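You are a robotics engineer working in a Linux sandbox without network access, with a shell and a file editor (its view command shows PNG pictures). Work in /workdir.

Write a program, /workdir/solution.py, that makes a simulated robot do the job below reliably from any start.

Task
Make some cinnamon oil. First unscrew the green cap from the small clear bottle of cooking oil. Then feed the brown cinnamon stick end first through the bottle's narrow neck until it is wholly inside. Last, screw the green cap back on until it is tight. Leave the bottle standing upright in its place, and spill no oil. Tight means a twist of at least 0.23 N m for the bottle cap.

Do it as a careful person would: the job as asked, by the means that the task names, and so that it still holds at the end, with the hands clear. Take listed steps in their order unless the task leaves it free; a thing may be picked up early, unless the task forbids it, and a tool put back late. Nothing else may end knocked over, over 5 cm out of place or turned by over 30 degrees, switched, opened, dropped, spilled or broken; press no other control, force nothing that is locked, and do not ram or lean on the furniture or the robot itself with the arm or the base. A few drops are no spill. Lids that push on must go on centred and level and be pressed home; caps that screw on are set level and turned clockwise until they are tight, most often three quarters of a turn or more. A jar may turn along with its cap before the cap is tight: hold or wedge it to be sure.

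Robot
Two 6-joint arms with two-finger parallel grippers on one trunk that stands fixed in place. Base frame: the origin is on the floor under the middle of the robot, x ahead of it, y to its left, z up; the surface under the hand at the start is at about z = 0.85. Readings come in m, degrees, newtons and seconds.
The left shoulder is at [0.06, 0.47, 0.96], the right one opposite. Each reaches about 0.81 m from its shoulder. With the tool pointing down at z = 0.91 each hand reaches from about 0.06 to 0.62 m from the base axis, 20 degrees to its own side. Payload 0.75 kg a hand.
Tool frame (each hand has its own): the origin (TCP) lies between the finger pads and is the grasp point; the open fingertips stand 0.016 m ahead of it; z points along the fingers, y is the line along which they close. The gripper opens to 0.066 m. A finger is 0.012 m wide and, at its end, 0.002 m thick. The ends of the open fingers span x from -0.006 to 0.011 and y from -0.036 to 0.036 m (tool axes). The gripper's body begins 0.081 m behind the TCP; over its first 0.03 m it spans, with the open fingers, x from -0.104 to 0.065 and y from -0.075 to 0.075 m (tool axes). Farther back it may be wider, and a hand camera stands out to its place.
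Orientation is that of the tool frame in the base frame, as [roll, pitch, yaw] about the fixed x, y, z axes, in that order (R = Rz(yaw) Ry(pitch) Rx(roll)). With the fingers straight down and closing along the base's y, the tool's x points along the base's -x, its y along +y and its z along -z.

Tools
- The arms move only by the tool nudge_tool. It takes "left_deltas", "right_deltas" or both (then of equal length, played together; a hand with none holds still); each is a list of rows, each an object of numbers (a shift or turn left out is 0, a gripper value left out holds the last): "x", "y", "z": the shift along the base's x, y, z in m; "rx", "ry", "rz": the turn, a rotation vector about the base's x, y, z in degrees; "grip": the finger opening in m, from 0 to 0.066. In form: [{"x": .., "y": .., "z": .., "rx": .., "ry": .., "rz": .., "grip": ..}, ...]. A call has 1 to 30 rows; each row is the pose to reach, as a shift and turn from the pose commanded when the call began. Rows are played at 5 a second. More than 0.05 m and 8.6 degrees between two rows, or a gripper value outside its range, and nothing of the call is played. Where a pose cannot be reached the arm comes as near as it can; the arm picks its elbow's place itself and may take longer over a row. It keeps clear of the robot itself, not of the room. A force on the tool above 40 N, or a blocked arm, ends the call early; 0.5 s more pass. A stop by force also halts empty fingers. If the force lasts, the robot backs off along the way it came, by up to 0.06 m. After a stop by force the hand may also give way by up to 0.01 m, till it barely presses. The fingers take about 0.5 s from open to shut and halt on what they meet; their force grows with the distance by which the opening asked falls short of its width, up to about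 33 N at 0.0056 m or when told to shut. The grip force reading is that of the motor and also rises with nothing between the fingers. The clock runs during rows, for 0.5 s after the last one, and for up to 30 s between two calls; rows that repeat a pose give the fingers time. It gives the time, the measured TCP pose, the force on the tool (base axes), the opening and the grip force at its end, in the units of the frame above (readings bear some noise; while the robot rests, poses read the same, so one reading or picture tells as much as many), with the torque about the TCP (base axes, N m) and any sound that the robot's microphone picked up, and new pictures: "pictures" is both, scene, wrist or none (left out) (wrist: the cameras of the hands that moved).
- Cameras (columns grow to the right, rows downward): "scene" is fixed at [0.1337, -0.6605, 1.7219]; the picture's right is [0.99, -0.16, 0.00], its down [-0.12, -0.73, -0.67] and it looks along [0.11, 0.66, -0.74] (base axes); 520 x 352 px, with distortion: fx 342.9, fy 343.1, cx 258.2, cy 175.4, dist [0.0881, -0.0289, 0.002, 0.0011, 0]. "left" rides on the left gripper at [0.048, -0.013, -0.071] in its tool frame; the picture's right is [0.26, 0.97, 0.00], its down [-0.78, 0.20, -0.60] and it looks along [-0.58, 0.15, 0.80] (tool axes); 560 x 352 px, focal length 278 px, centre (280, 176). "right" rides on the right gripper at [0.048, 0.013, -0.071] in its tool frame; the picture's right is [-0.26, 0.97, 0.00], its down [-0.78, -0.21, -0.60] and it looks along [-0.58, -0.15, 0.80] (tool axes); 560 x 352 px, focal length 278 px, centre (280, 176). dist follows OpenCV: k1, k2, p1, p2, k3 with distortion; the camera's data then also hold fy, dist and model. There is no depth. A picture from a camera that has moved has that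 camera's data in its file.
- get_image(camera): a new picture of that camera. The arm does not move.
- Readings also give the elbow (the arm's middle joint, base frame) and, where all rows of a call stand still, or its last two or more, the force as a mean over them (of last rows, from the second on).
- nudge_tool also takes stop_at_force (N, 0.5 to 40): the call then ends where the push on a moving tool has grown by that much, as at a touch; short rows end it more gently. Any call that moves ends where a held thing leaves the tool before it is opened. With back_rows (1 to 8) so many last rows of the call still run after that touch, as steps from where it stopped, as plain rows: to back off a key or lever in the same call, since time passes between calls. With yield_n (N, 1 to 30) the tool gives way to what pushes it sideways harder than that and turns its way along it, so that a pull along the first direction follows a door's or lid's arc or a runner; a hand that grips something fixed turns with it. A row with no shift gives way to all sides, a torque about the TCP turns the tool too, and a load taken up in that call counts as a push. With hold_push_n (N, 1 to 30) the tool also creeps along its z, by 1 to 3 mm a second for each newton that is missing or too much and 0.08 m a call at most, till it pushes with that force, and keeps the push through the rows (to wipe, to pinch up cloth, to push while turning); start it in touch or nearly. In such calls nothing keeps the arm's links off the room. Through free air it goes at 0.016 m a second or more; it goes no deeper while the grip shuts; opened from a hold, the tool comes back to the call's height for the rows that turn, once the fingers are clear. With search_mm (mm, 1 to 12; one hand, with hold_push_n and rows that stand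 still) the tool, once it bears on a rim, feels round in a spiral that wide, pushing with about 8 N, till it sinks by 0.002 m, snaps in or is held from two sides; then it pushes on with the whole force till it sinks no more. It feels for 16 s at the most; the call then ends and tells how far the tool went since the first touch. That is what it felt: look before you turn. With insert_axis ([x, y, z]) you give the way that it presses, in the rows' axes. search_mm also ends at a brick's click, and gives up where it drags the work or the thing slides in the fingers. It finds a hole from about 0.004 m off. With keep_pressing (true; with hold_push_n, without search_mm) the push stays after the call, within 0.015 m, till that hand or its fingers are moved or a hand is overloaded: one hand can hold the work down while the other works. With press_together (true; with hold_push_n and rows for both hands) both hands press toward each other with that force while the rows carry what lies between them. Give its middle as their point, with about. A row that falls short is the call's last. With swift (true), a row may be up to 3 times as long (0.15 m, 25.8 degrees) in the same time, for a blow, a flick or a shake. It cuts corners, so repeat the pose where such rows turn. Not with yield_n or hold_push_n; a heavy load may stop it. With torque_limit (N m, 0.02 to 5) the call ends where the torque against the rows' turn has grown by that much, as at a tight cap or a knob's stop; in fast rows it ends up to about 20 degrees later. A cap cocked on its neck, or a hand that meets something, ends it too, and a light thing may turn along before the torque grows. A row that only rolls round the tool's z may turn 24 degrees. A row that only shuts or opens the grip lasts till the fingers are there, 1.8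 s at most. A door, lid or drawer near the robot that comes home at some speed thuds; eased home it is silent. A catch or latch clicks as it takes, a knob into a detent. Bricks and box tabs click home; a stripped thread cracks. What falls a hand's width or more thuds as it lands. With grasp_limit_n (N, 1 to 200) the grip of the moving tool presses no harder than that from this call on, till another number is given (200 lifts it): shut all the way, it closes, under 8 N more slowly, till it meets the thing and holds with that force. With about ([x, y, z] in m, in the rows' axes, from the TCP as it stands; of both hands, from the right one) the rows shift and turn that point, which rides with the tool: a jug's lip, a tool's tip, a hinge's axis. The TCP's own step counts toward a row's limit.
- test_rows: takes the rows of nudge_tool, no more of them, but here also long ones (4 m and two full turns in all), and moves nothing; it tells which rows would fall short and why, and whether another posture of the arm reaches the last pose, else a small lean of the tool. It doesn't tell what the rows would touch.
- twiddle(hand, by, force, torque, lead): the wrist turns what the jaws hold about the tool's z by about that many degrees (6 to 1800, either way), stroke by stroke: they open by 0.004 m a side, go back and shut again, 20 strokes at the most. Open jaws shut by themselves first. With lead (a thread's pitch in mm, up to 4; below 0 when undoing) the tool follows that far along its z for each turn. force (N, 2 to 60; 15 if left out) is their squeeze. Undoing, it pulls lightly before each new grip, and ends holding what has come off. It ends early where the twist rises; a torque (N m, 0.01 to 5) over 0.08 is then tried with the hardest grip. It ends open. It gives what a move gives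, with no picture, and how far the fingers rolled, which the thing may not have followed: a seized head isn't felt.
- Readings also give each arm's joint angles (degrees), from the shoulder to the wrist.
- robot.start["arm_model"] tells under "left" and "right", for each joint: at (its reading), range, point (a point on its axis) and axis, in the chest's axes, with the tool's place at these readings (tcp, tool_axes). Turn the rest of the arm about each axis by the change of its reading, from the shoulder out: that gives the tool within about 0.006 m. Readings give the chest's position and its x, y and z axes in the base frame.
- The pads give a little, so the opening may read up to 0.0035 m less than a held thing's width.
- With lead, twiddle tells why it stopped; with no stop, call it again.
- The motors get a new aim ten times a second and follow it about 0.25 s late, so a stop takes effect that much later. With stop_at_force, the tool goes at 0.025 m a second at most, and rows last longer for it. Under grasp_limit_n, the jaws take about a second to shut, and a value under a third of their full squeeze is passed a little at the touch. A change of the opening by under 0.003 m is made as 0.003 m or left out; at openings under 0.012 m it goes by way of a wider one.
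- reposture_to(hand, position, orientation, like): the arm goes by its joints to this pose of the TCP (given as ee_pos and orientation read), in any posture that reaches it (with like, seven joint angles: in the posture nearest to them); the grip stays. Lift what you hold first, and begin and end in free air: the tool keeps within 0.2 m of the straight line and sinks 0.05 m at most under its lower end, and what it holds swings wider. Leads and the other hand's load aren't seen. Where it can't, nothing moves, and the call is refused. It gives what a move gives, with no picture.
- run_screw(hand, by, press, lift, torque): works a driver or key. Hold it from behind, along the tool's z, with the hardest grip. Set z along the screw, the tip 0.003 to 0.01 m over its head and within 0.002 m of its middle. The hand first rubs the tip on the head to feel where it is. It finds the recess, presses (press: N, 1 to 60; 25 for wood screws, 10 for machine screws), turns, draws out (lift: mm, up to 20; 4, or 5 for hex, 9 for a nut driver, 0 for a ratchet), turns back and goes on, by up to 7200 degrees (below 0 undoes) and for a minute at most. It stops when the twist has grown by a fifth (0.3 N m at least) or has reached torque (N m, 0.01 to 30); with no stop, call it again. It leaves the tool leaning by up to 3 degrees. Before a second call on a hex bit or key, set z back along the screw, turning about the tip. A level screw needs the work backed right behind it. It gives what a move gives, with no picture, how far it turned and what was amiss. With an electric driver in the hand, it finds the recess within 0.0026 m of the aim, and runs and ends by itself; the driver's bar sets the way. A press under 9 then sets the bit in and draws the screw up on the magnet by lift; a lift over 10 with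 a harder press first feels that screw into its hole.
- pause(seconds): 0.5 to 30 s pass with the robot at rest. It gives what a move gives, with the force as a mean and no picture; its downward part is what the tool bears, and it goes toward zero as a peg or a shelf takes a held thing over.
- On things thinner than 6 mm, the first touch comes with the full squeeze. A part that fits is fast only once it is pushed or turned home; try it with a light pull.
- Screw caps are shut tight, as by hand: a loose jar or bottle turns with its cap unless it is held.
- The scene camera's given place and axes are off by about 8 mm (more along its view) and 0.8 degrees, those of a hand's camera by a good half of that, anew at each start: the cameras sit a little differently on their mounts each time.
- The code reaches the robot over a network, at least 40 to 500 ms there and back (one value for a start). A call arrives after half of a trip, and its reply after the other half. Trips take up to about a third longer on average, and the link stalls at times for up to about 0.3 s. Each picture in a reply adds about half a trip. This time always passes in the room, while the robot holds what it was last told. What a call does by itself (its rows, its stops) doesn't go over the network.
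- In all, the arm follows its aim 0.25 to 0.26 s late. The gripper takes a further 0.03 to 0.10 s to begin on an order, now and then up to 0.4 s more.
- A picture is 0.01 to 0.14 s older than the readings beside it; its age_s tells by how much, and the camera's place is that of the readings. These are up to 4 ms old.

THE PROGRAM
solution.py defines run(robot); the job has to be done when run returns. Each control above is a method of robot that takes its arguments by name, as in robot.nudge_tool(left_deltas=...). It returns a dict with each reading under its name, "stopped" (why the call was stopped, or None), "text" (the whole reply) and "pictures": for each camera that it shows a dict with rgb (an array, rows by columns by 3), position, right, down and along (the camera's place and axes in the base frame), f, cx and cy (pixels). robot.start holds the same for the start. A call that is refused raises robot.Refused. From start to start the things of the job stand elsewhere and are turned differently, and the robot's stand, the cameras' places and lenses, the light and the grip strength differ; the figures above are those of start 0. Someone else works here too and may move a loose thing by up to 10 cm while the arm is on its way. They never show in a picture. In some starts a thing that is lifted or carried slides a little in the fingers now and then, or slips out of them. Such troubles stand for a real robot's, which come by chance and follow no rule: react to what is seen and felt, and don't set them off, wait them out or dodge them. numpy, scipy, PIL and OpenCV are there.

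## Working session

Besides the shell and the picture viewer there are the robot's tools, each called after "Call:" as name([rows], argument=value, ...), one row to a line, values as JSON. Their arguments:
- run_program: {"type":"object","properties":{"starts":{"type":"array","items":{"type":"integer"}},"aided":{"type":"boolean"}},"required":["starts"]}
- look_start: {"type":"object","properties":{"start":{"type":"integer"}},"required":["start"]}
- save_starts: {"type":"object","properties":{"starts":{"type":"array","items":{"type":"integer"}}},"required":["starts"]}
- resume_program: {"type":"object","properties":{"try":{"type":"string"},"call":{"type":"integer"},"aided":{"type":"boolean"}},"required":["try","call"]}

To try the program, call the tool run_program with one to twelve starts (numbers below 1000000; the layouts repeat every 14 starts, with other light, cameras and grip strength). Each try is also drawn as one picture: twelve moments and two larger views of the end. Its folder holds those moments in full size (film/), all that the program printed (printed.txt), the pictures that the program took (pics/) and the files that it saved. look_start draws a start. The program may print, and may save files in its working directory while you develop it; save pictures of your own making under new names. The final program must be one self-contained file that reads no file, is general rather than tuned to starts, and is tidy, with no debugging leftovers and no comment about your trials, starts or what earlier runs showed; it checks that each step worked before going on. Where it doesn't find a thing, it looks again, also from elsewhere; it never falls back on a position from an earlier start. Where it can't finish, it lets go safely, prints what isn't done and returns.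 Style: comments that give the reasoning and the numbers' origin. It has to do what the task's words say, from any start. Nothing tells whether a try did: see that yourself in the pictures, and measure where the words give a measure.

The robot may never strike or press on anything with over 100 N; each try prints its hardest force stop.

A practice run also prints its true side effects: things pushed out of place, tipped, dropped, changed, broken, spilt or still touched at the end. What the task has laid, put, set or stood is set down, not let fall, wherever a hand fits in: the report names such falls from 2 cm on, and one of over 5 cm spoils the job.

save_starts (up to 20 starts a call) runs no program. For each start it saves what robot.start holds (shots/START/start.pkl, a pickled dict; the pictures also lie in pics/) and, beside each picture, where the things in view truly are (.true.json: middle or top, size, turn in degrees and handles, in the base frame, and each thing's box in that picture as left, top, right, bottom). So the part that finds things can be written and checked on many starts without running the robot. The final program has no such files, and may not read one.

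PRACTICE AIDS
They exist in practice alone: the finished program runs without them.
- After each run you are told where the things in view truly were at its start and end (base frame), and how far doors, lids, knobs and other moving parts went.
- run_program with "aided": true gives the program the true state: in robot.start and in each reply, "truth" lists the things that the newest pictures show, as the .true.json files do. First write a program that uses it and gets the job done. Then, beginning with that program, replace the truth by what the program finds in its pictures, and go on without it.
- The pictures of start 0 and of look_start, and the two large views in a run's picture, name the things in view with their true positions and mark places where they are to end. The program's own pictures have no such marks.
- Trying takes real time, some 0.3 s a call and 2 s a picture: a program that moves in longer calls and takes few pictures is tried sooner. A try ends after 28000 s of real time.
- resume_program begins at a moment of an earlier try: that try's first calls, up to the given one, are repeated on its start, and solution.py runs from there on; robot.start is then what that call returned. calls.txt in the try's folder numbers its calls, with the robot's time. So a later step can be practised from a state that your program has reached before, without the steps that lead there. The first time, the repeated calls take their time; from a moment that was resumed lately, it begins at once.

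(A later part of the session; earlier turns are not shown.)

```bash
cd /workdir && cat dev/p2_vision.py
```

```text
# ---------------------------------------------------------------- pictures

class View:
    """A picture together with the best known pose of its camera."""

    def __init__(self, picture, origin=None, axes=None):
        self.rgb = np.asarray(picture["rgb"])
        self.origin = np.array(picture["position"], float) if origin is None else origin
        self.axes = (np.column_stack([picture[k] for k in ("right", "down", "along")])
                     if axes is None else axes)
        self.focal = np.array([picture["f"], picture.get("fy", picture["f"])], float)
        # Pixel centres lie at whole array indices, half a pixel short of the given centre.
        self.centre = np.array([picture["cx"], picture["cy"]], float) - 0.5
        self.dist = np.array(picture.get("dist", np.zeros(5)), float)

    def local(self, points):
        return (np.asarray(points) - self.origin) @ self.axes

    def project(self, points):
        c = self.local(points)
        xy = c[..., :2] / np.maximum(c[..., 2:], 1e-3)
        if self.dist.any():
            k1, k2, p1, p2, k3 = self.dist
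            x, y = xy[..., 0], xy[..., 1]
            r2 = x * x + y * y
            radial = 1 + r2 * (k1 + r2 * (k2 + r2 * k3))
            xy = np.stack([x * radial + 2 * p1 * x * y + p2 * (r2 + 2 * x * x),
                           y * radial + p1 * (r2 + 2 * y * y) + 2 * p2 * x * y], -1)
        return self.centre + self.focal * xy

    def ray(self, pixels):
        xy = (np.asarray(pixels, float) - self.centre) / self.focal
        if self.dist.any():
            xy = cv2.undistortPoints(xy.reshape(-1, 1, 2), np.eye(3), self.dist).reshape(xy.shape)
        return unit(np.concatenate([xy, np.ones_like(xy[..., :1])], -1) @ self.axes.T)

    def on_level(self, pixels, z):
        """Where the pixels' rays meet the level plane at height z."""
        d = self.ray(pixels)
        return self.origin + d * (z - self.origin[2]) / np.minimum(d[..., 2:], -1e-3)

    def inside(self, pixels, margin=2):
        size = np.array(self.rgb.shape[1::-1])
        return np.all((pixels >= margin) & (pixels <= size - 1 - margin), axis=-1)

    def pixels_per_m(self, point):
        return self.focal[0] / max(self.local(point)[2], 1e-3)

    def smooth(self, sigma=0.7):
        return cv2.GaussianBlur(self.rgb.astype(np.float32), (0, 0), sigma)


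def sample(image, pixels):
    return map_coordinates(image, [pixels[..., 1], pixels[..., 0]], order=1, mode="nearest")


def find_peaks(measure, pixels, normals, reach):
    """Along each normal, the place within `reach` pixels where `measure` is greatest,
    to a fraction of a pixel, and how great it is there."""
    steps = np.arange(-reach, reach + 0.01, 0.25)
    value = measure(pixels[:, None] + normals[:, None] * steps[None, :, None], normals[:, None])
    peak = value.max(1)
    near = np.abs(steps - steps[value.argmax(1)][:, None]) < 2
    weight = np.maximum(value - 0.5 * peak[:, None], 0) * near
    offset = (weight * steps).sum(1) / np.maximum(weight.sum(1), 1e-9)
    return pixels + normals * offset[:, None], peak


def find_edges(image, pixels, normals, reach):
    """Where `image` rises most steeply along each normal, and by how much."""
    return find_peaks(lambda at, n: sample(image, at + 0.75 * n) - sample(image, at - 0.75 * n), pixels, normals, reach)


def normals_of(view, points, tangents):
    """The points' pixels, and the normals there of the curves along `tangents`."""
    pixels = view.project(points)
    along = unit(view.project(points + 1e-4 * tangents) - pixels)
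    return pixels, np.column_stack([along[:, 1], -along[:, 0]])


def softened(gaps, scale):
    """Misfits whose squares grow only slowly beyond `scale` (Cauchy), so that stray edges count little."""
    return np.sign(gaps) * scale * np.sqrt(np.log1p((gaps / scale) ** 2))


def blobs(mask, least):
    """Pixel coordinates of each connected patch of at least `least` pixels."""
    count, labels, stats, _ = cv2.connectedComponentsWithStats(mask.astype(np.uint8))
    return [np.argwhere(labels == i)[:, ::-1].astype(float)
            for i in range(1, count) if stats[i, cv2.CC_STAT_AREA] >= least]


# ---- the fingers: they tell how a hand's camera really sits on its mount

def finger_outline(opening):
    """Points on the three straight edges by which each finger stands out against the
    counter (tool frame), their tangents, and the finger's side. The figures are a fit
    to 80 pictures with differently mounted cameras, to 0.1 pixel."""
    points, tangents, sides = [], [], []
    for side in (-1, 1):
        y = side * (opening / 2 - 0.00013)
        for start, way, lengths in (
                ([-0.0007, y, 0.016], [1, 0, 0], np.linspace(0.0012, 0.0088, 8)),
                ([-0.0007, y, 0.016], [0.323, -side * 0.081, 1], -np.linspace(0.002, 0.035, 16)),
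                ([0.0093, y + side * 0.00175, 0.016], [0.2, side * 0.436, -1], np.linspace(0.002, 0.028, 16))):
            points.append(np.array(start) + np.outer(lengths, way))
            tangents += [unit(way)] * len(lengths)
            sides += [side] * len(lengths)
    return np.vstack(points), np.array(tangents), np.array(sides)[:, None]


def fit_mount(pictures, origin, axes):
    """The camera's true place and axes in the tool frame, from pictures of the empty
    fingers [(picture, opening)], and the share of edge points that agree with it."""
    def view_at(picture, error):
        return View(picture, origin + error[:3], turn(error[3:]) @ axes)

    greys = [View(picture).smooth().mean(2) + 10 for picture, _ in pictures]
    # The mount is up to 15 mm off: try every shift, scoring dark inside and light outside.
    steps = np.arange(-0.018, 0.0181, 0.0012)
    shifts = np.stack(np.meshgrid(steps, steps, steps), -1).reshape(-1, 3)
    score = 0
    for (picture, opening), grey in zip(pictures, greys):
        points, tangents, sides = (a[::2] for a in finger_outline(opening))
        view = view_at(picture, np.zeros(6))
        out = 3 * sides * normals_of(view, points, tangents)[1]
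        pixels, shade = view.project(points - shifts[:, None]), np.log(grey)
        score = score + np.clip(sample(shade, pixels + out) - sample(shade, pixels - out), -0.4, 0.4).mean(1)
    error = np.r_[shifts[np.argmax(score)], 0, 0, 0]
    for reach in (6, 4, 2, 2):
        seen = []
        for (picture, opening), grey in zip(pictures, greys):
            points, tangents, sides = finger_outline(opening)
            pixels, normals = normals_of(view_at(picture, error), points, tangents)
            edges, rise = find_edges(grey, pixels, normals * sides, reach)
            seen.append((picture, points[rise > 8], edges[rise > 8], normals[rise > 8]))

        def misfit(e):
            gaps = [((view_at(picture, e).project(points) - edges) * normals).sum(1) / 0.4
                    for picture, points, edges, normals in seen]
            return np.concatenate(gaps + [e[:3] / 0.006, e[3:] / 0.2])
        fit = least_squares(misfit, error, x_scale="jac", loss="cauchy", f_scale=1.5)
        error = fit.x
    agree = np.sum(np.abs(fit.fun[:-6]) < 2.5) / (len(points) * len(pictures))
    return origin + error[:3], turn(error[3:]) @ axes, agree


# ---- the green cap

def greenness(rgb):
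    """Rises from 0 on greys in proportion to the green in a pixel, glare or not."""
    return rgb[..., 1] - 0.5 * (rgb[..., 0] + rgb[..., 2])


def green_mask(view, level=0.13):
    rgb = view.smooth(0.8)
    return (rgb[..., 1] - np.maximum(rgb[..., 0], rgb[..., 2])) / (rgb[..., 1] + 20) > level


def cap_outline(eye, centre, axis=UP):
    """Points on the outline of the cap's green outside as seen from `eye`, their
    tangents, and which of them lie on the rim of its open side."""
    a, b = across(axis)
    phi = np.linspace(0, 2 * np.pi, 72, endpoint=False)[:, None]
    out, round_ = a * np.cos(phi) + b * np.sin(phi), b * np.cos(phi) - a * np.sin(phi)
    facing, parts = out @ (eye - centre) > CAP_R, []
    for end in (1, -1):
        edge = facing != (end * (eye - centre) @ axis > CAP_H / 2)
        parts.append((centre + CAP_R * out[edge] + end * CAP_H / 2 * axis, round_[edge], np.full(edge.sum(), end < 0)))
    x, y = (eye - centre) @ a, (eye - centre) @ b
    if np.hypot(x, y) > CAP_R:
        for side in (-1, 1):
            phi = np.arctan2(y, x) + side * np.arccos(CAP_R / np.hypot(x, y))
            wall = centre + CAP_R * (a * np.cos(phi) + b * np.sin(phi))
            parts.append((wall + np.outer(np.linspace(-0.4, 0.4, 8) * CAP_H, axis), np.tile(axis, (8, 1)), np.zeros(8, bool)))
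    return [np.concatenate(p) for p in zip(*parts)]


def outward(view, centre, axis):
    """As cap_outline, with the outline's outward normals in the picture for its tangents."""
    points, tangents, rim = cap_outline(view.origin, centre, axis)
    pixels, normals = normals_of(view, points, tangents)
    return points, normals * np.sign(((pixels - pixels.mean(0)) * normals).sum(1))[:, None], rim


def fit_cap(view, centre, axis=None, play=0.05):
    """Moves the cap's outline onto the picture's green edges, by about `play` at most up or down. Gives its
    middle, its axis and the share of the outline that lies on such an edge. With a guess of the `axis` it is
    free to tilt; else it is level on the bottle, where the green tamper ring blurs its lower rim."""
    image, start = -greenness(view.smooth()), centre
    axis, sway, rim_weight = (UP, 1e-3, 0.2) if axis is None else (axis, 20.0, 1.0)
    for reach in (6, 6, 4, 3, 2, 2):
        points, normals, rim = outward(view, centre, axis)
        pixels = view.project(points)
        edges, rise = find_edges(image, pixels, normals, reach)
        weights = np.where(rim, rim_weight, 1.0)
        used = weights * (rise > 2.5) * view.inside(pixels, reach + 1)

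        def gaps(x):
            moved = centre + x[:3] + (points - centre) @ turn(x[3:] * sway @ across(axis)).T
            return ((view.project(moved) - edges) * normals).sum(1)
        x = least_squares(lambda x: np.r_[softened(gaps(x) * used, reach / 4), x[:3] / 0.05, x[3:], (centre + x[:3] - start)[2] / play],
                          np.zeros(5), x_scale=[1e-3, 1e-3, 1e-3, 0.1, 0.1]).x
        share = np.sum(used * (np.abs(gaps(x)) < 1.2)) / weights.sum()
        centre, axis = centre + x[:3], turn(x[3:] * sway @ across(axis)) @ axis
    return centre, axis, share


def caps_in(view):
    """Middles of the upright caps that a hand camera's picture shows whole, clearest first.
    Lit from above the cap is a strong green; its wall alone is dull and streaked with glints."""
    found = []
    for level in (0.13, 0.07):
        mask = cv2.morphologyEx(green_mask(view, level).astype(np.uint8), cv2.MORPH_CLOSE, np.ones((3, 3)))
        for blob in blobs(mask, 120):
            hull = cv2.moments(cv2.convexHull(blob.astype(np.float32)))
            if not view.inside(blob).all() or len(blob) < 0.6 * hull["m00"] or hull["m00"] < 100:
                continue
            # Its apparent size gives its distance.
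            way, distance = view.ray(np.array([hull["m10"], hull["m01"]]) / hull["m00"]), 0.15
            for _ in range(3):
                outline = view.project(cap_outline(view.origin, view.origin + distance * way)[0])
                distance *= np.sqrt(cv2.contourArea(cv2.convexHull(outline.astype(np.float32))) / hull["m00"])
            if 0.05 < distance < 0.6:
                found.append(fit_cap(view, view.origin + distance * way))
    return [centre for centre, _, share in sorted(found, key=lambda f: -f[2]) if share > 0.65]


def on_counter(p):
    """Whether p is over the part of the counter that the hands can work on."""
    return 0.12 < p[0] < 0.70 and -0.50 < p[1] < 0.55


def cap_spots(view, z):
    """Places where the picture may show the cap with its middle at height z, likeliest first."""
    green, found = greenness(view.smooth()), []
    for blob in blobs(green_mask(view, 0.11), 12):
        centre = view.on_level(blob.mean(0), z)
        if on_counter(centre):
            outline = view.project(cap_outline(view.origin, centre)[0])
            size = len(blob) / cv2.contourArea(cv2.convexHull(outline.astype(np.float32)))
            if 0.3 < size < 2.2:
                # The cap's mirror image in the steel is far paler than the cap.
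                found.append((np.mean(sample(green, blob)) * min(size, 1 / size) ** 0.5, centre))
    return [centre for _, centre in sorted(found, key=lambda f: -f[0])]


def fallen_cap(view):
    """The middle and axis of the fallen cap in a close, slanting view; or None. If it lies flat,
    the axis points to its closed side. If it lies on its side, that cannot be told."""
    green, fits = greenness(view.smooth()), []
    steps = np.arange(-0.018, 0.0181, 0.0012)
    shifts = np.stack(np.meshgrid(steps, steps, [0.0]), -1).reshape(-1, 3)
    rests = [(UP, COUNTER + CAP_H / 2), (UP, STAND + CAP_H / 2)] + [(flat(h), COUNTER + CAP_R) for h in range(0, 180, 15)]
    for spot in cap_spots(view, COUNTER + CAP_H / 2)[:2]:
        for axis, z in rests:
            centre = view.on_level(view.project(spot), z)
            points, normals, _ = outward(view, centre, axis)
            pixels = view.project(points + shifts[:, None])
            score = np.clip(sample(green, pixels - 2 * normals) - sample(green, pixels + 2 * normals), 0, 12).mean(1)
            fits.append((score.max(), centre + shifts[np.argmax(score)], axis))
    if not fits:
        return None
    _, centre, axis = max(fits, key=lambda fit: fit[0])
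    fitted, tilted, share = fit_cap(view, centre, None if axis[2] else axis, play=0.002)
    dbg("fallen", np.round([f[0] for f in fits], 1), (fitted * 1e3).round(), tilted.round(2), round(share, 2))
    if share < 0.55:
        return None
    if not axis[2]:
        return fitted, unit(at_height(tilted, 0))
    # The open side has a lit rim, and the inner wall beyond it is less than half as bright.
    out = np.array([flat(heading_of(centre - view.origin) + aside) for aside in range(-40, 41, 5)])
    rim, within = (np.median(sample(view.smooth(0.5).mean(2), view.project(fitted + CAP_H / 2 * UP + radius * out)))
                   for radius in (CAP_R - 0.0013, CAP_R - 0.005))
    dbg("face", round(within / rim, 2))
    return fitted, UP if within > 0.7 * rim else -UP


# ---- the gripped bottle: its label, the oil's level and its shoulder tell whether it slides

def wall_pixels(view, middle):
    """A grid on the near side of the bottle, in rows from below the fingers up to the neck."""
    out = np.array([flat(heading_of(view.origin - middle) + aside) for aside in range(-60, 61, 3)])
    return view.project(middle + BOTTLE_R * out + np.arange(-0.04, 0.08, 0.0007)[:, None, None] * UP)


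def likeness(before, now, pixels):
    """How well the edges on that grid match in two pictures: over 0.6 where only the
    room behind the bottle has changed, under 0.15 once it has slid by 3 mm."""
    old, new = (np.tanh(np.diff(sample(np.log(view.smooth().mean(2) + 20), pixels), axis=0) / 0.05).ravel()
                for view in (before, now))
    return unit(old) @ unit(new)


# ---- the green tamper ring: it stays on the clear neck and marks the open mouth

def find_ring(view, near, within, play=0.002, least=0.5):
    """The middle of the ring, sought up to `within` from `near` at the standing bottle's height
    and then let move up or down by about `play`; None if less than the share `least` of it shows."""
    # From below it is no longer green but black against the ceiling, with four times the contrast.
    image = greenness(view.smooth()) if view.origin[2] > RING_Z else -view.smooth().mean(2) / 4
    phi = np.linspace(0, 2 * np.pi, 40, endpoint=False)
    out = np.column_stack([np.cos(phi), np.sin(phi), 0 * phi])
    tangents = np.cross(UP, out)
    # The far half shows only faintly through the neck, and a held cap may hide it.
    weights = np.where(out @ unit(at_height(view.origin - near, 0)) > -0.2, 1.0, 0.3)
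    width = 0.003 * view.pixels_per_m(at_height(near, RING_Z)) + 0.5

    def ridge(at, n):
        return sample(image, at) - np.maximum(sample(image, at + width * n), sample(image, at - width * n))

    steps = np.arange(-within, within, 0.0012)
    centres = at_height(near, RING_Z) + np.stack(np.meshgrid(steps, steps, [0.0]), -1).reshape(-1, 3)
    centres = centres[view.inside(view.project(centres), 6)]
    if not len(centres):
        return None
    normals = normals_of(view, at_height(near, RING_Z) + RING_R * out, tangents)[1]
    score = np.clip(ridge(view.project(centres[:, None] + RING_R * out[::2]), normals[::2]), -4, 14) @ weights[::2]
    centre = centres[np.argmax(score)]
    for reach in (4, 3, 2, 2):
        points = centre + RING_R * out
        pixels, normals = normals_of(view, points, tangents)
        ridges, height = find_peaks(ridge, pixels, normals, reach)
        used = weights * (height > 4) * view.inside(pixels, reach + 1)

        def gaps(d):
            return ((view.project(points + d) - ridges) * normals).sum(1)
        fit = least_squares(lambda d: np.r_[softened(gaps(d) * used, 0.7), d / 0.05, (centre[2] + d[2] - RING_Z) / play],
                            np.zeros(3), x_scale=1e-3)
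        share = np.sum(used * (np.abs(gaps(fit.x)) < 1.2)) / weights.sum()
        centre = centre + fit.x
    dbg("ring", centre, round(share, 2))
    return centre if share > least else None


# ---- the cinnamon stick

def redness(rgb):
    return (rgb[..., 0] - rgb[..., 1]) / (rgb[..., 0] + 20)


def hue(rgb):
    """Where green lies between blue (0) and red (1): 0.25 to 0.35 on the stick in 40 scene
    pictures, under 0.2 on pink and red things, over 0.4 on the oil and on pale wood."""
    return (rgb[..., 1] - rgb[..., 2]) / np.maximum(rgb[..., 0] - rgb[..., 2], 1)


def sticks_in(view):
    """Sticks that the picture shows lying on the counter, likeliest first: (middle, direction, length)."""
    rgb, found = view.smooth(0.6), []
    for level in (0.30, 0.21, 0.13):      # glare pales the stick; its mirror image widens it
        for blob in blobs(redness(rgb) > level, 15):
            if not view.inside(blob).all() or view.ray(blob)[:, 2].max() > -0.2:
                continue
            points = view.on_level(blob, COUNTER + STICK_H / 2)
            spread, ways = np.linalg.eigh(np.cov(points[:, :2].T))
            way, middle = at_height(ways[:, 1], 0), points.mean(0)
            way *= np.sign(way @ (middle - view.origin)) or 1
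            # The far end shows crisply by its top rim; the near one is hollow and runs into its mirror image.
            far, near = ((view.on_level(blob, COUNTER + STICK_H) - middle) @ way).max(), ((points - middle) @ way).min()
            middle, length, width = middle + (far - STICK_L / 2) * way, far - near, np.sqrt(12 * max(spread[0], 0))
            colour = hue(rgb[blob[:, 1].astype(int), blob[:, 0].astype(int)].mean(0))
            doubt = np.hypot((length - STICK_L) / 0.007, (colour - 0.31) / 0.04) + max(0, width - 0.018) / 0.004
            if on_counter(middle) and width > 0.005 and doubt < 4:
                found.append((doubt, middle, way, length))
    found.sort(key=lambda f: f[0])
    return [f[1:] for i, f in enumerate(found) if all(np.linalg.norm(f[1] - g[1]) > 0.03 for g in found[:i])]


def hanging_stick(view, grip, tip):
    """Two pixels on the middle line of the stick that is expected to run from `grip` (just
    clear of the fingers) to `tip`; the second is its free end. None if it isn't seen."""
    rgb = view.smooth(0.6)
    image = np.clip(redness(rgb), 0, 0.3) * np.exp(-((hue(rgb) - 0.31) / 0.16) ** 2)
    top, end = view.project(np.array([grip, tip]))
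    scale, length = view.pixels_per_m(tip), np.linalg.norm(end - top)
    half = (STICK_W + STICK_H) / 4 * scale

    def contrast(at, n):
        return (sample(image, at + 0.45 * half * n) + sample(image, at - 0.45 * half * n)
                - sample(image, at + 1.6 * half * n) - sample(image, at - 1.6 * half * n)) / 2

    # It may have swung or slid in the fingers: try lines up to 40 degrees and 15 mm off.
    swung = np.arctan2(*(end - top)[::-1]) + np.radians(np.arange(-40, 41, 2.0))
    ways = np.column_stack([np.cos(swung), np.sin(swung)])[:, None, None]
    normals = ways[..., ::-1] * [1, -1]
    lines = (top + normals * np.arange(-0.015 * scale, 0.015 * scale)[:, None, None]
             + ways * np.linspace(0, 0.75 * length, 16)[:, None])
    score = contrast(lines, normals).mean(2)
    i, j = np.unravel_index(np.argmax(score), score.shape)
    top, way, normal = lines[i, j, 0], ways[i, 0, 0], normals[i, 0, 0]
    if score[i, j] < 0.06:
        return None
    # The end is where the middle line stops looking like the stick.
    steps = np.arange(0, length + 0.025 * scale, 0.5)
    brown = sum(sample(image, top + way * steps[:, None] + k * half * normal) for k in (-0.4, 0, 0.4)) / 3
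    own = np.median(brown[steps < 0.6 * length])
    reach = steps[np.argmax(np.cumsum(np.minimum(brown, own) - own / 2))]
    # Its two edges give the middle line to a fraction of a pixel.
    steps = np.linspace(0.05, 0.92, 24) * reach
    line, normals = top + way * steps[:, None], np.tile(normal, (24, 1))
    (one, rise), (other, fall) = (find_edges(-image, line + side * half * normal, side * normals, 4) for side in (1, -1))
    offsets, used = ((one + other) / 2 - line) @ normal, np.minimum(rise, fall) > 0.1 * own
    if used.sum() < 8:
        return None
    a, b = least_squares(lambda x: softened((x[0] + x[1] * steps / reach - offsets)[used], 0.5), [0.0, 0.0]).x
    return np.array([top + a * normal, top + reach * way + (a + b) * normal])


def stick_inside(view, bottle):
    """Whether a view from below shows the stick afloat in the open bottle: against the
    ceiling, its top stands out of the oil into the shoulder, and the neck is clear."""
    red = redness(view.smooth())
    sideways = np.linspace(-0.016, 0.016, 17)[:, None, None] * flat(heading_of(bottle - view.origin) + 90)
    shoulder, neck = (sample(red, view.project(at_height(bottle, RING_Z) + sideways + np.linspace(*heights, 10)[:, None] * UP))
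                      for heights in ((-0.038, -0.026), (0.01, 0.026)))
    brown = np.median([shoulder, neck]) + 0.08        # the stick covers less than half of either
    dbg("inside", np.mean(shoulder > brown).round(2), np.mean(neck > brown).round(2))
    return np.mean(shoulder > brown) > 0.06 and np.mean(neck > brown) < 0.15
```

```bash
cd /workdir && cat dev/p3_arm.py
```

```text
# ---------------------------------------------------------------- the arms

JOINTS = [0, 1, 3, 4, 5, 6]     # the third of the seven readings belongs to no joint
STILL = 0.04                    # degrees; a smaller move of a joint is left out
# The hand in its tool frame: the body with its camera and the wrist; and a finger, from its pad outward.
BODY = np.array([[x, y, z] for x in np.linspace(-0.104, 0.07, 6) for y in np.linspace(-0.075, 0.075, 5) for z in (-0.081, -0.13)]
                + [[x, y, z] for x in (-0.04, 0.04) for y in (-0.04, 0.04) for z in (-0.17, -0.22)])
FINGER = np.array([[x, y, z] for x in (-0.01, 0.015) for y, z in ((0.003, 0.016), (0.017, -0.015), (0.03, -0.05))])


class Link:
    """The robot, and its newest readings."""

    def __init__(self, robot):
        self.robot, self.reading, self.arms = robot, robot.start, []

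    def call(self, control, **arguments):
        try:
            reply = getattr(self.robot, control)(**arguments)
        except self.robot.Refused as refusal:
            raise Refusal(f"the robot refused {control}: {refusal}") from None
        if "left_ee_pos" in reply:
            self.reading = reply
        if reply["stopped"]:
            for arm in self.arms:
                arm.aim = arm.joints()      # a stop makes the measured poses the commanded ones
            raise Trouble(reply["stopped"])
        return reply

    def scene(self):
        return View(self.call("get_image", camera="scene")["pictures"]["scene"])


class Arm:
    """One arm. All poses are true ones, as far as the calibration knows them: the
    joints' zeros are off by up to 4 degrees, which is most of the readings' error."""

    def __init__(self, link, hand):
        self.link, self.hand = link, hand
        link.arms.append(self)
        start = link.robot.start
        model, chest = start["arm_model"][hand], np.array(start["chest position"])
        self.home = np.array(model["at"])[JOINTS]
        self.limits = np.array(model["range"])[JOINTS]
        self.pivots = np.array(model["point"])[JOINTS] + chest
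        self.axes = unit(np.array(model["axis"])[JOINTS])
        self.tcp = np.array(model["tcp"]) + chest
        self.tool_axes = Rotation.from_matrix(np.array(model["tool_axes"]).T).as_matrix()
        self.shoulder = self.pivots[1]
        self.hand_sign = np.sign(self.axes[0, 2])       # the two arms mirror each other
        self.zero, self.shift, self.mount_shift = np.zeros(6), np.zeros(3), np.zeros(3)
        self.load = np.zeros((0, 3))                    # points of a held thing, in the tool frame
        self.aim = self.joints()                        # the joint angles last commanded
        self.learnt = np.zeros((2, 6))                  # corrections to band() in the present posture
        picture = View(start["pictures"][hand])
        p, R = self.read_pose()
        self.mount = R.T @ (picture.origin - p), Rotation.from_matrix(R.T @ picture.axes).as_matrix()

    # ---- kinematics

    def chain(self, q):
        """Tool place and axes, and each joint's pivot and axis, at joint angles q."""
        R, t, pivots, axes = np.eye(3), np.zeros(3), [], []
        for pivot, axis, step in zip(self.pivots, self.axes, turn(self.axes * (q - self.home)[:, None])):
            pivots.append(R @ pivot + t)
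            axes.append(R @ axis)
            t = t + R @ (pivot - step @ pivot)
            R = R @ step
        return R @ self.tcp + t, R @ self.tool_axes, np.array(pivots), np.array(axes)

    def _gap(self, q, p, R):
        """Pose error at q (a radian counts as the hand's length, 0.2 m) and its Jacobian per degree."""
        here, axes_here, pivots, axes = self.chain(q)
        gap = np.r_[p - here, 0.2 * np.radians(turn_of(R @ axes_here.T))]
        return gap, np.radians(np.vstack([np.cross(axes, here - pivots).T, 0.2 * axes.T]))

    def solve_near(self, p, R, q):
        """Joint readings, found from q on, at which the tool truly has this pose; or None."""
        for _ in range(40):
            gap, J = self._gap(q + self.zero, p - self.shift, R)
            if np.linalg.norm(gap) < 3e-5:
                return q
            step = np.linalg.solve(J.T @ J + 3e-9 * np.eye(6), J.T @ gap)
            q = np.clip(q + step * min(1, 25 / np.abs(step).max()), self.limits[:, 0] + 2, self.limits[:, 1] - 2)
        return None

    def solve(self, p, R):
        """As solve_near, in the posture whose forearm is least rolled; where that is
        nearly a tie, in the one whose wrist is bent as at the start."""
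        waist = self.heading(p) * self.hand_sign
        found = [self.solve_near(p, R, np.array([waist, 10, 90, roll, pitch, spin], float))
                 for roll, pitch, spin in ((0, 60, 0), (0, -50, 0), (0, 60, 140), (0, 60, -140),
                                           (0, -50, 140), (0, -50, -140))]
        return min((q for q in found if q is not None), key=lambda q: abs(q[3]) + 0.1 * abs(q[5]) + 50 * (q[4] < 0), default=None)

    def shape(self):
        """Points all over the hand and what it holds, in the tool frame."""
        finger = FINGER + [0, self.opening() / 2, 0]
        return np.vstack([BODY, finger, finger * [1, -1, 1], self.load])

    def hull(self, q):
        """The same points at joint readings q."""
        p, R = self.pose(q)
        return p + self.shape() @ R.T

    def heading(self, p):
        return heading_of(p - self.shoulder)

    # ---- readings

    def read(self, name):
        return self.link.reading[f"{self.hand}_{name}"]

    def read_pose(self):
        return np.array(self.read("ee_pos")), Rotation.from_euler("xyz", self.read("orientation"), degrees=True).as_matrix()

    def joints(self):
        """The joint readings; the finer reading of the tool's pose undoes their rounding."""
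        q = np.array(self.read("joint angles"))[JOINTS]
        gap, J = self._gap(q, *self.read_pose())
        return q + np.linalg.solve(J.T @ J + 1e-5 * np.eye(6), J.T @ gap)

    def pose(self, q=None):
        p, R = self.chain((self.joints() if q is None else q) + self.zero)[:2]
        return p + self.shift, R

    def opening(self):
        return self.read("gripper_width")

    def grips(self, widths):
        return widths[0] < self.opening() < widths[1] and self.read("gripper_force") > 5

    def view(self, picture, q):
        p, R = self.pose(q)
        return View(picture, p + R @ (self.mount[0] + self.mount_shift), R @ self.mount[1])

    def picture(self, grip=None):
        """A picture at rest, and the joint readings."""
        self.play([self.command(self.joints())] * (1 if grip is None else 3), grip, pictures="wrist")
        return self.link.reading["pictures"][self.hand], self.joints()

    def look(self):
        return self.view(*self.picture())

    # ---- moves

    def band(self, q):
        """How far the command must lie from each joint to get it moving down and up its range: friction
        and sag hold it until then. The figures are the means of 130 free moves."""
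        reach = np.linalg.norm((self.chain(q)[0] - self.shoulder)[:2])
        return np.array([[-0.13, -0.5 - 2.9 * reach, -0.7, -0.2, -0.36, -0.18], [0.13, -0.25, 0.0, 0.2, 0.12, 0.18]])

    def command(self, q, way=0.0):
        """The command that brings joints moving `way` to q. One that is to stay is held
        midway in its band: at the edge it would creep on by half a millimetre a second."""
        low, high = self.band(q) + self.learnt
        return q + np.where(way > STILL, high, np.where(way < -STILL, low, (low + high) / 2))

    def play(self, aims, grip=None, **options):
        """Commands these joint angles one after the other."""
        steps = []
        for before, aim in zip([self.aim] + aims, aims):
            (p0, R0), (p, R) = self.chain(before)[:2], self.chain(aim)[:2]
            count = int(max(np.linalg.norm(p - p0) / 0.045, np.linalg.norm(turn_of(R @ R0.T)) / 8.3)) + 1   # a row's limits
            steps += list(np.linspace(before, aim, count + 1)[1:])
        for first in range(0, len(steps), 30):
            p0, R0 = self.chain(self.aim)[:2]
            rows = []
            for self.aim in steps[first:first + 30]:
                p, R = self.chain(self.aim)[:2]
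                rows.append(dict(zip(("x", "y", "z", "rx", "ry", "rz"), map(float, np.r_[p - p0, turn_of(R @ R0.T)]))))
            if grip is not None:
                rows[0]["grip"] = grip
            self.link.call("nudge_tool", **{f"{self.hand}_deltas": rows}, **options)

    def line(self, p, R, step):
        """Joint readings along the straight way to a pose, `step` m or 6 degrees apart."""
        q = self.joints()
        p0, R0 = self.pose(q)
        rotation = turn_of(R @ R0.T)
        count = int(np.ceil(max(np.linalg.norm(p - p0) / step, np.linalg.norm(rotation) / 6, 1e-6)))
        path = [q]
        for share in np.arange(1, count + 1) / count:
            q = self.solve_near(p0 + share * (p - p0), turn(share * rotation) @ R0, q)
            if q is None:
                raise Trouble(f"the {self.hand} hand cannot reach {np.round(p, 3)} on a straight way")
            path.append(q)

    def glide(self, p, R, step=0.02, free=False, **options):
        """Moves straight to a pose, once. After a `free` move, one that touched nothing, it notes
        how far each joint stayed behind its command: that depends on posture and load."""
        path = self.line(p, R, step)
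        ways = [path[-1] - path[0]] * (len(path) - 1) if len(path) < 6 else 3 * np.diff(path, axis=0)
        aims = [self.command(q, way) for q, way in zip(path[1:], ways)]
        self.play(aims + aims[-1:] * 3 + [self.command(path[-1])], **options)
        if free:
            q = self.joints()
            self.learnt = np.where([ways[-1] < -STILL, ways[-1] > STILL], np.clip(aims[-1] - q - self.band(q), -1.6, 1.6), self.learnt)
        dbg("go fine", self.hand, mm(self.pose()[0] - p), round(self.off(p, R)[1], 1), (path[-1] - path[0]).round(1), (self.joints() - path[-1]).round(2))

    def off(self, p, R):
        here, axes = self.pose()
        return np.linalg.norm(p - here), np.linalg.norm(turn_of(R @ axes.T))

    def move(self, p, R, within=0.003, tries=5, **options):
        """Moves straight to a pose in free air and corrects until the readings are there."""
        for _ in range(tries):
            far, turned = self.off(p, R)
            if far < within and turned < max(0.5, 400 * within):
                return
            self.glide(p, R, free=True, **options)
        if self.off(p, R)[0] > within + 0.006:
            raise Trouble(f"the {self.hand} hand did not get to {np.round(p, 3)}")

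    def travel(self, q, splits=2):
        """Goes by the joints to the readings q: straight rows stall where the wrist is stretched out."""
        self.learnt = np.zeros((2, 6))
        aim = np.clip(self.command(q, q - self.joints()), *self.limits.T)
        p, R = self.chain(aim)[:2]
        with warnings.catch_warnings():
            warnings.simplefilter("ignore")     # a level tool is in gimbal lock; any of its angle triples will do
            orientation = Rotation.from_matrix(R).as_euler("xyz", degrees=True)
        try:
            self.link.call("reposture_to", hand=self.hand, position=p.tolist(), orientation=orientation.tolist(),
                           like=np.insert(aim, 2, 0.0).tolist())
        except Refusal:
            if not splits:
                raise
            dbg("split")
            # A wide swing is refused, but its parts are not. Don't stop where the wrist is stretched out.
            stops = np.linspace(self.joints(), q, 7)[[3, 2, 4]]
            for stop in (max(stops, key=lambda stop: min(abs(stop[4]), 15)), q):
                self.travel(stop, splits - 1)
            return
        self.aim = aim
        if self.off(*self.pose(q))[0] > 0.03:
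            raise Trouble(f"the {self.hand} arm did not arrive")

    def grip(self, opening, force=None):
        """Opens or shuts the fingers where the hand is."""
        limit = {} if force is None else {"grasp_limit_n": force}
        self.play([self.aim] * 4, grip=opening, **limit)

    def lean(self, shift):
        """Has the hand press on what it touches, as if to move on by `shift`."""
        q = self.joints()
        p, R = self.pose(q)
        goal = self.line(p + shift, R, 1.0)[-1]
        self.play([self.command(goal, goal - q)])

    def twist(self, by, step):
        """Turns the downward hand about its own axis, anticlockwise from above, rising with the thread."""
        aims = []
        for turned in np.linspace(0, by, int(np.ceil(abs(by) / step)) + 1)[1:]:
            q = self.aim + [0, 0, 0, 0, 0, turned]
            p, R = self.pose(q)
            aims.append(self.solve_near(p + UP * PITCH * turned / 360, R, q))
        if any(aim is None for aim in aims):
            raise Trouble(f"the {self.hand} wrist cannot turn any farther")
        self.play(aims + aims[-1:] * 2)

    # ---- calibration

    def calibrate(self, sightings, known=None):
        """Finds the joints' zeros from sightings [(joint readings, cap's middle in camera axes)]
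        of one standing cap. Gives that cap's middle and the worst misfit, in standard errors.
        The spreads of the zeros are those of fits to 40 views an arm."""
        def misfit(x):
            gaps = []
            for q, seen in sightings:
                p, R = self.chain(q + x[:6])[:2]
                gap = ((at_height(x[9:11], CAP_Z) - p - x[6:9]) @ R - self.mount[0] - x[11:]) @ self.mount[1] - seen
                distance, way = np.linalg.norm(seen), unit(seen)
                # Sideways a picture is good to a pixel; the distance comes from the size, to 2 %.
                gaps.append((gap - way * (gap @ way)) / (0.0004 + 0.002 * distance)
                            + way * (gap @ way) / (0.001 + 0.013 * distance))
            place = np.zeros(2) if known is None else (x[9:11] - known[:2]) / 0.002
            sideways = 1e-4 if known is None else 0.008
            return np.concatenate(gaps + [x[:6] / [0.6, 0.8, 0.8, 3, 3, 3], x[6:9] / [sideways, sideways, 0.004],
                                          place, x[11:] / 0.0007])
        p, R = self.pose(sightings[-1][0])
        guess = np.r_[self.zero, self.shift, (p + R @ (self.mount[0] + self.mount[1] @ sightings[-1][1]))[:2], 0, 0, 0]
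        fit = least_squares(misfit, guess, x_scale=np.r_[np.ones(6), np.full(8, 0.005)])
        self.zero, self.shift, self.mount_shift = fit.x[:6], fit.x[6:9], fit.x[11:]
        return at_height(fit.x[9:], CAP_Z), np.linalg.norm(fit.fun[:3 * len(sightings)].reshape(-1, 3), axis=1).max()
```

```bash
cd /workdir && sed -n 1,360p dev/p4_job.py
```

```text
# ---------------------------------------------------------------- the job

WORK = np.array([0.33, 0.12, CAP_Z])    # the left hand reaches the cap from above here, the right one from the side
HANDY = np.array([0.37, -0.15, COUNTER])  # here the right hand can take the stick, clear of the bottle
SPARE = np.array([0.33, 0.32, COUNTER])   # a free spot before the left arm
TIPPING = np.array([0.29, 0.20, COUNTER])   # with the bottle away, the left hand has room to swing here
STICK_VIEW = np.array([-0.024, 0, 0.07])  # with its middle here in the tool frame, the camera sees the whole stick
GRIP_Z = COUNTER + 0.085                # the bottle's straight wall, under its shoulder
CAP_DEPTH = 0.006                       # the cap's middle this far beyond the TCP keeps the fingertips off the ring
PINCH = np.array([0.004, 0, 0.0115])    # the stick lies here in the tool frame, between the last 9 mm of the pads
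STUB = 0.018                            # and this much of it stands out behind them, so that a small slide does not lose it
# Openings that tell that the fingers hold a thing: its width, less up to 3.5 mm that the pads give.
BOTTLE_GRIP, CAP_GRIP, STICK_GRIP = (0.044, 0.056), (0.026, 0.034), (0.007, 0.017)
TIGHT = 0.30                            # N m; the 0.23 asked for, and the scatter of the wrist's friction
SPIN = 168.0                            # the last joint's range is 175 degrees either way

# Places to look from: degrees aside from the straight reach, pitch, roll, and the thing's x and z in the tool frame.
RIGHT_VIEWS = [(0, 50, 0, -0.04, 0.17), (0, 50, 70, -0.015, 0.10), (0, 50, -70, -0.015, 0.10),
               (22, 10, 0, -0.04, 0.13), (-22, 10, 0, -0.04, 0.13), (0, 5, 0, -0.06, 0.15)]
LEFT_VIEWS = [(0, 55, 0, -0.04, 0.16), (25, 55, 0, -0.01, 0.09), (-25, 55, 0, -0.01, 0.09),
              (0, 90, 0, 0, 0.10), (0, 90, 110, 0, 0.05), (0, 90, -110, 0, 0.05)]


class Job:
    def __init__(self, robot):
        self.link = Link(robot)
        self.left, self.right = Arm(self.link, "left"), Arm(self.link, "right")
        self.bottle = None          # where the bottle stands now, at the height of its shut cap
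        self.place = None           # where it belongs
        self.shut = True            # whether the cap is on it
        self.stick_seen = []        # where the stick lay when last seen
        self.stick = None           # once picked up: its free end and its direction in the right hand's frame
        self.cap_depth = CAP_DEPTH  # how far beyond the left TCP the held cap's middle was last seen; None if it's held askew
        self.first_scene = View(robot.start["pictures"]["scene"])

    # ---- getting about

    def beside_bottle(self, points):
        """The points' least distance from the bottle."""
        if self.bottle is None:
            return 1.0
        beside = np.linalg.norm(points[:, :2] - self.bottle[:2], axis=1) - BOTTLE_R
        return np.hypot(np.maximum(beside, 0), np.maximum(points[:, 2] - CAP_Z - CAP_H / 2, 0)).min()

    def clearance(self, arm, q, other=None):
        """The hand's least distance from the counter, the bottle and the other hand's points."""
        points = arm.hull(q)
        apart = 1.0 if other is None else cdist(points, other).min() - 0.02
        return min(points[:, 2].min() - COUNTER, self.beside_bottle(points), apart)

    def go(self, arm, q):
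        """Goes to the joint readings q, by way of raised postures if the hand would else pass too near something."""
        partner = self.right if arm is self.left else self.left
        other, here = partner.hull(partner.joints()), arm.joints()
        routes = [[q]]
        for rise in (0.05, 0.10, 0.16):
            vias = []
            for end in (here, q):
                p, R = arm.pose(end)
                vias.append(arm.solve_near(p + rise * (UP - 0.6 * flat(arm.heading(p))), R, end))
            routes += [route + [q] for route in (vias[:1], vias[1:], vias) if all(via is not None for via in route)]
        enough = min(0.03, self.clearance(arm, here, other), self.clearance(arm, q, other)) - 0.003

        def room(route):
            return min(enough, *(self.clearance(arm, a + share * (b - a), other)
                                 for a, b in zip([here] + route, route) for share in np.linspace(0, 1, 16)))
        route = next((route for route in routes if room(route) >= enough), None) or max(routes, key=room)
        dbg("go", arm.hand, q.round(0), len(route), "room %.3f" % room(route))
        if room(route) < min(enough, 0.008) or self.beside_bottle(arm.hull(q)) < 0.005:
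            raise Trouble(f"there is no free way for the {arm.hand} hand")
        for stop in route:
            arm.travel(stop)

    def reach(self, arm, p, R):
        q = arm.solve(p, R)
        if q is None:
            raise Trouble(f"the {arm.hand} hand cannot reach {np.round(p, 3)}")
        self.go(arm, q)

    def face(self, arm, target, aside, pitch, roll, x, z):
        """Brings the target before the hand's camera, with a flatter hand where it is far off."""
        for flatter in range(0, 50, 8):
            R = tool(arm.heading(target) + aside, max(pitch - flatter, 0), roll)
            q = arm.solve(target - R @ [x, 0, z], R)
            if q is not None and self.beside_bottle(arm.hull(q)) > 0.015:
                self.go(arm, q)
                return True
        return False

    def withdraw(self, arm, by=0.075):
        """Opens the hand and, if it is at the bottle or the counter, backs it off along its fingers."""
        if arm.opening() < OPEN - 0.005:
            arm.grip(OPEN)
        arm.load = np.zeros((0, 3))
        p, R = arm.pose()
        if p[2] < COUNTER + 0.045 or self.beside_bottle(p[None]) < 0.028:
            arm.move(p - by * R[:, 2], R, 0.008, step=0.012)

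    def lay_down(self, arm, spot):
        """Puts what the hand holds on the counter: the fingertips stop 2 mm short of it."""
        p, R = at_height(spot, COUNTER + 0.019), tool(arm.heading(spot), 85)
        self.reach(arm, p + 0.08 * UP, R)
        arm.glide(p + 0.012 * UP, R, step=0.008)
        arm.glide(p, R, step=0.004)
        self.withdraw(arm)

    def empty_right_hand(self):
        """Frees the right hand of the bottle or the stick, from wherever a move has ended."""
        arm = self.right
        p, R = arm.pose()
        if arm.grips(STICK_GRIP):
            # It may hang in the neck: draw it out upward first.
            if self.beside_bottle(p + arm.load @ R.T) < 0.02:
                arm.move(at_height(p, MOUTH_Z + STICK_L + 0.01), R, 0.006, step=0.006)
            self.lay_down(arm, HANDY)
        self.withdraw(arm)

    def search(self, arm, in_scene, in_hand):
        """Places where a thing may be: by the scene camera, then by the hand's from all over its half of the counter."""
        yield from in_scene(self.link.scene())
        yield from in_scene(self.first_scene)
        for heading, distance in ((45, 0.33), (75, 0.33), (70, 0.55), (45, 0.55), (20, 0.5), (10, 0.3)):
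            spot = at_height(arm.shoulder, COUNTER + 0.08) + distance * flat(-heading * np.sign(arm.shoulder[1]))
            if self.face(arm, spot, 0, 72, 0, -0.04, 0.24):
                yield from in_hand(arm.look())
                yield from in_scene(self.link.scene())

    # ---- calibration

    def check_cameras(self):
        for arm in (self.left, self.right):
            pictures = []
            for opening in (0.045, OPEN):
                pictures.append((arm.picture(grip=opening)[0], arm.opening()))
            origin, axes, agree = fit_mount(pictures, *arm.mount)
            dbg(arm.hand, "mount", mm(origin - arm.mount[0]), turn_of(axes @ arm.mount[1].T).round(1), agree)
            if agree > 0.5:
                arm.mount = origin, axes

    def cap_near(self, view, near, within):
        caps = [cap for cap in caps_in(view) if abs(cap[2] - CAP_Z) < 0.04 and np.linalg.norm((cap - near)[:2]) < within]
        return caps[0] if caps else None

    def survey(self, arm, cap, views, known=None):
        """Looks at the cap from several sides, which calibrates the arm and places the cap; None if
        it isn't there. Views that don't agree mean that the bottle was moved in between: begin anew."""
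        for _ in range(3):
            sightings, worst = [], 0
            for number, place in enumerate(views):
                if not self.face(arm, cap, *place):
                    continue
                picture, q = arm.picture()
                view = arm.view(picture, q)
                seen = self.cap_near(view, cap, 0.15)
                if seen is None:
                    dbg("no cap")
                    if number == 0 or len(sightings) < number - 1:
                        return None
                    continue
                before = arm.zero, arm.shift, arm.mount_shift
                sightings.append((q, view.local(seen)))
                cap, worst = arm.calibrate(sightings, known)
                dbg(arm.hand, mm(seen), mm(cap), "worst %.1f" % worst, arm.zero.round(1), mm(arm.shift), mm(arm.mount_shift))
                if worst > 5:
                    (arm.zero, arm.shift, arm.mount_shift), cap = before, at_height(seen, CAP_Z)
                self.bottle = cap
                if worst > 5:
                    break
            if worst <= 5 and len(sightings) >= 3:
                return cap
        return None

    # ---- the bottle

    def find_bottle(self):
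        if self.shut:
            for guess in self.search(self.right, lambda view: cap_spots(view, CAP_Z), lambda view: filter(on_counter, caps_in(view))):
                self.bottle = at_height(guess, CAP_Z)
                dbg("guess", mm(guess))
                if self.survey(self.right, self.bottle, RIGHT_VIEWS) is not None:
                    return
        else:       # the ring is too thin for the scene camera
            for ring in self.search(self.right, lambda view: [], lambda view: [find_ring(view, view.on_level(view.centre, RING_Z), 0.12)]):
                if ring is not None:
                    self.bottle = at_height(ring, CAP_Z)
                    return
        raise Trouble("the oil bottle was not found")

    def face_bottle(self):
        """Lines the open right hand up before the standing bottle, and gives that last view of it. The
        fingers clear it by only 6 mm a side, so this goes on till a look no longer changes the aim."""
        arm, seen = self.right, self.bottle
        self.empty_right_hand()
        for _ in range(8):
            if seen is None:
                self.find_bottle()
            R = tool(arm.heading(self.bottle), 5)
            before = at_height(self.bottle, GRIP_Z) - 0.065 * R[:, 2]
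            if np.any(np.array(arm.off(before, R)) > [0.025, 5]):
                self.reach(arm, before, R)
            arm.move(before, R, 0.0015, tries=3)
            view = arm.look()
            seen = self.cap_near(view, self.bottle, 0.15) if self.shut else find_ring(view, self.bottle, 0.03)
            if seen is not None:
                moved, self.bottle = np.linalg.norm((seen - self.bottle)[:2]), at_height(seen, CAP_Z)
                dbg("before bottle", mm(seen), "moved", mm(moved), truth())
                if moved < 0.004:
                    return view
        raise Trouble("the oil bottle is not where it was seen")

    def hold_bottle(self):
        """Grips the bottle from the side, once the right hand faces it."""
        arm = self.right
        R = tool(arm.heading(self.bottle), 5)
        arm.move(at_height(self.bottle, GRIP_Z) + 0.002 * R[:, 2], R, 0.0015, tries=3, step=0.008)
        arm.grip(0.0, 200)
        dbg("bottle grip", arm.opening(), arm.read("gripper_force"), truth())
        if not arm.grips(BOTTLE_GRIP):
            raise Trouble("the fingers did not close on the bottle")
        if self.place is None:
            self.place = self.bottle

    def carry_bottle(self, goal):
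        """Carries the held bottle towards the goal, 15 mm over the counter: too low to fall over from. Once it has
        slid in the fingers it would drag and tip, so it is looked at every 40 mm and set down if it has."""
        arm, start = self.right, at_height(self.bottle, GRIP_Z)
        view = arm.look()
        wall, (p, R0) = wall_pixels(view, start), arm.pose()
        held = R0.T @ (start - p)
        try:
            for stage in np.linspace(start, at_height(goal, GRIP_Z), int(np.linalg.norm((goal - start)[:2]) / 0.04) + 2):
                R = turn(UP * (arm.heading(stage) - arm.heading(start))) @ R0
                arm.move(stage - R @ held + 0.015 * UP, R, 0.004, step=0.01)
                before, view = view, arm.look()
                dbg("stage", likeness(before, view, wall).round(2), mm(arm.pose()[0] + R @ held), truth())
                if likeness(before, view, wall) < 0.4:
                    break
        finally:
            # Down in small steps, till the hand stays behind because the bottle stands.
            p, R = arm.pose()
            for height in np.arange(p[2] - 0.004, GRIP_Z - (R @ held)[2] - 0.009, -0.004):
                arm.glide(at_height(p, height), R, step=0.004)
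                if arm.pose()[0][2] > height + 0.007:
                    break
            self.bottle = at_height(arm.pose()[0] + R @ held, CAP_Z)
            dbg("set down", mm(arm.pose()[0] + R @ held), arm.opening(), truth())

    def bring_bottle(self, goal):
        """Sees to it that the bottle stands at the goal, and leaves the right hand facing it."""
        for _ in range(12):
            view = self.face_bottle()
            if np.linalg.norm((self.bottle - goal)[:2]) < 0.012:
                return view
            self.hold_bottle()
            self.carry_bottle(goal)
        raise Trouble("the bottle could not be carried")

    def fetch_bottle(self):
        self.bring_bottle(WORK)
        if self.survey(self.left, self.bottle, LEFT_VIEWS, self.bottle) is None:
            raise Trouble("the left hand's camera does not see the cap")

    def return_bottle(self):
        self.go(self.left, self.left.home)
        self.bring_bottle(self.place)
        self.go(self.right, self.right.home)

    # ---- the cap

    def over_bottle(self, height, spin):
        """Brings the left hand straight down over the bottle, with its last joint at `spin`; gives its axes."""
        arm, p = self.left, self.bottle + height * UP
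        q = arm.solve(p, tool(arm.heading(p), 90))
        if q is None:
            raise Trouble("the left hand cannot reach the bottle from above")
        q[5] = spin
        self.go(arm, q)
        return arm.pose(q)[1]

    def cap_in_fingers(self, z):
        """The middle of the cap at height z, in the frame of the left hand whose open fingers are round it."""
        view = self.left.look()
        p, R = self.left.pose()
        cap, _, share = fit_cap(view, at_height(p, z), play=1e-4)
        dbg("cap in fingers", mm(R.T @ (cap - p)), round(share, 2))
        if share < 0.5:
            raise Trouble("the cap is not between the left hand's fingers")
        return R.T @ (cap - p)

    def grip_cap(self, z, spin):
        """Grips the cap at height z on the bottle, if it is there, with the wrist at `spin` and right on the wrist's
        axis: else turning would drag the bottle round. Seen before and after a half turn, that axis lies midway."""
        arm = self.left
        self.withdraw(arm, 0.04)
        R = self.over_bottle(0.04, spin - np.sign(spin) * 180)
        seen = self.cap_near(arm.look(), self.bottle, 0.03)
        if seen is None:
            return False
        arm.move(at_height(seen, z + CAP_DEPTH), R, 0.0015, tries=3, step=0.008)
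        first = self.cap_in_fingers(z)
        arm.play([arm.aim + [0, 0, 0, 0, 0, np.sign(spin) * 180]])
        off = self.cap_in_fingers(z)
        aim, R = at_height((first + off) / 2, CAP_DEPTH), R @ turn([0, 0, 180])
        for _ in range(6):
            if np.all(np.abs(off - aim) < [0.0007, 0.0007, 0.0015]):
                break
            arm.glide(arm.pose()[0] + R @ (off - aim), R, free=True)
            off = self.cap_in_fingers(z)
        arm.grip(0.0, 200)
        dbg("cap grip", arm.opening(), arm.read("gripper_force"), mm(aim), truth())
        if not arm.grips(CAP_GRIP):
            raise Trouble("the fingers did not close on the cap")
        return True

    def unscrew(self):
        arm = self.left
        if not self.right.grips(BOTTLE_GRIP):
            self.face_bottle()
            self.hold_bottle()
        lifted = arm.grips(CAP_GRIP) and arm.pose()[0][2] > CAP_Z + 0.03
        if not lifted and self.grip_cap(CAP_Z, -SPIN):
            arm.twist(30, 4)        # slowly while it is tight
            arm.twist(SPIN - arm.aim[5], 8)
            dbg("turned", arm.read("ft_torque"), arm.opening(), truth())
            # A light pull tells whether it is off: else the hand stays down or the bottle comes along.
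            (p, R), bottle_height = arm.pose(), self.right.pose()[0][2]
            arm.glide(p + 0.014 * UP, R, step=0.003)
            risen, dragged = arm.pose()[0][2] - p[2], self.right.pose()[0][2] - bottle_height
            dbg("pull", mm(risen), mm(dragged), arm.opening(), truth())
            if risen - dragged < 0.006:
                arm.glide(p, R, step=0.003)
                raise Trouble("the cap has not come off")
            arm.move(p + 0.06 * UP, R, 0.005, step=0.008)
        if find_ring(arm.look(), self.bottle, 0.015) is None:
            raise Trouble("the open neck is not seen")
        self.shut, self.cap_depth = False, CAP_DEPTH
        self.watch(-25)

    def held_cap(self, view):
        """The middle of the held cap's open side and the cap's axis, in the left hand's frame."""
        p, R = self.left.pose()
        for deeper in (0, 0.005, 0.01):     # it may have slid towards the fingertips
            cap, axis, share = fit_cap(view, p + R @ [0, 0, self.cap_depth + deeper], -R[:, 2])
            if share > 0.7:
                self.cap_depth = (cap - p) @ R[:, 2]
                dbg("held cap", mm(R.T @ (cap - p)), np.degrees(axis @ R)[:2].round(1), round(share, 2))
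                return (cap - CAP_H / 2 * axis - p) @ R, axis @ R
        raise Trouble("the cap is not seen in the left hand")

    def set_cap_on(self):
        """Sets the cap level on the neck and lets it go. It has about 1 mm of play there, so the hand's camera steers it by
        the ring till it hovers close over the mouth. The bottle is left free to centre itself."""
        arm = self.left
        upright = self.over_bottle(0.065, SPIN)
        hover = 0.012
        for _ in range(24):
            view = arm.look()
            p, R = arm.pose()
```

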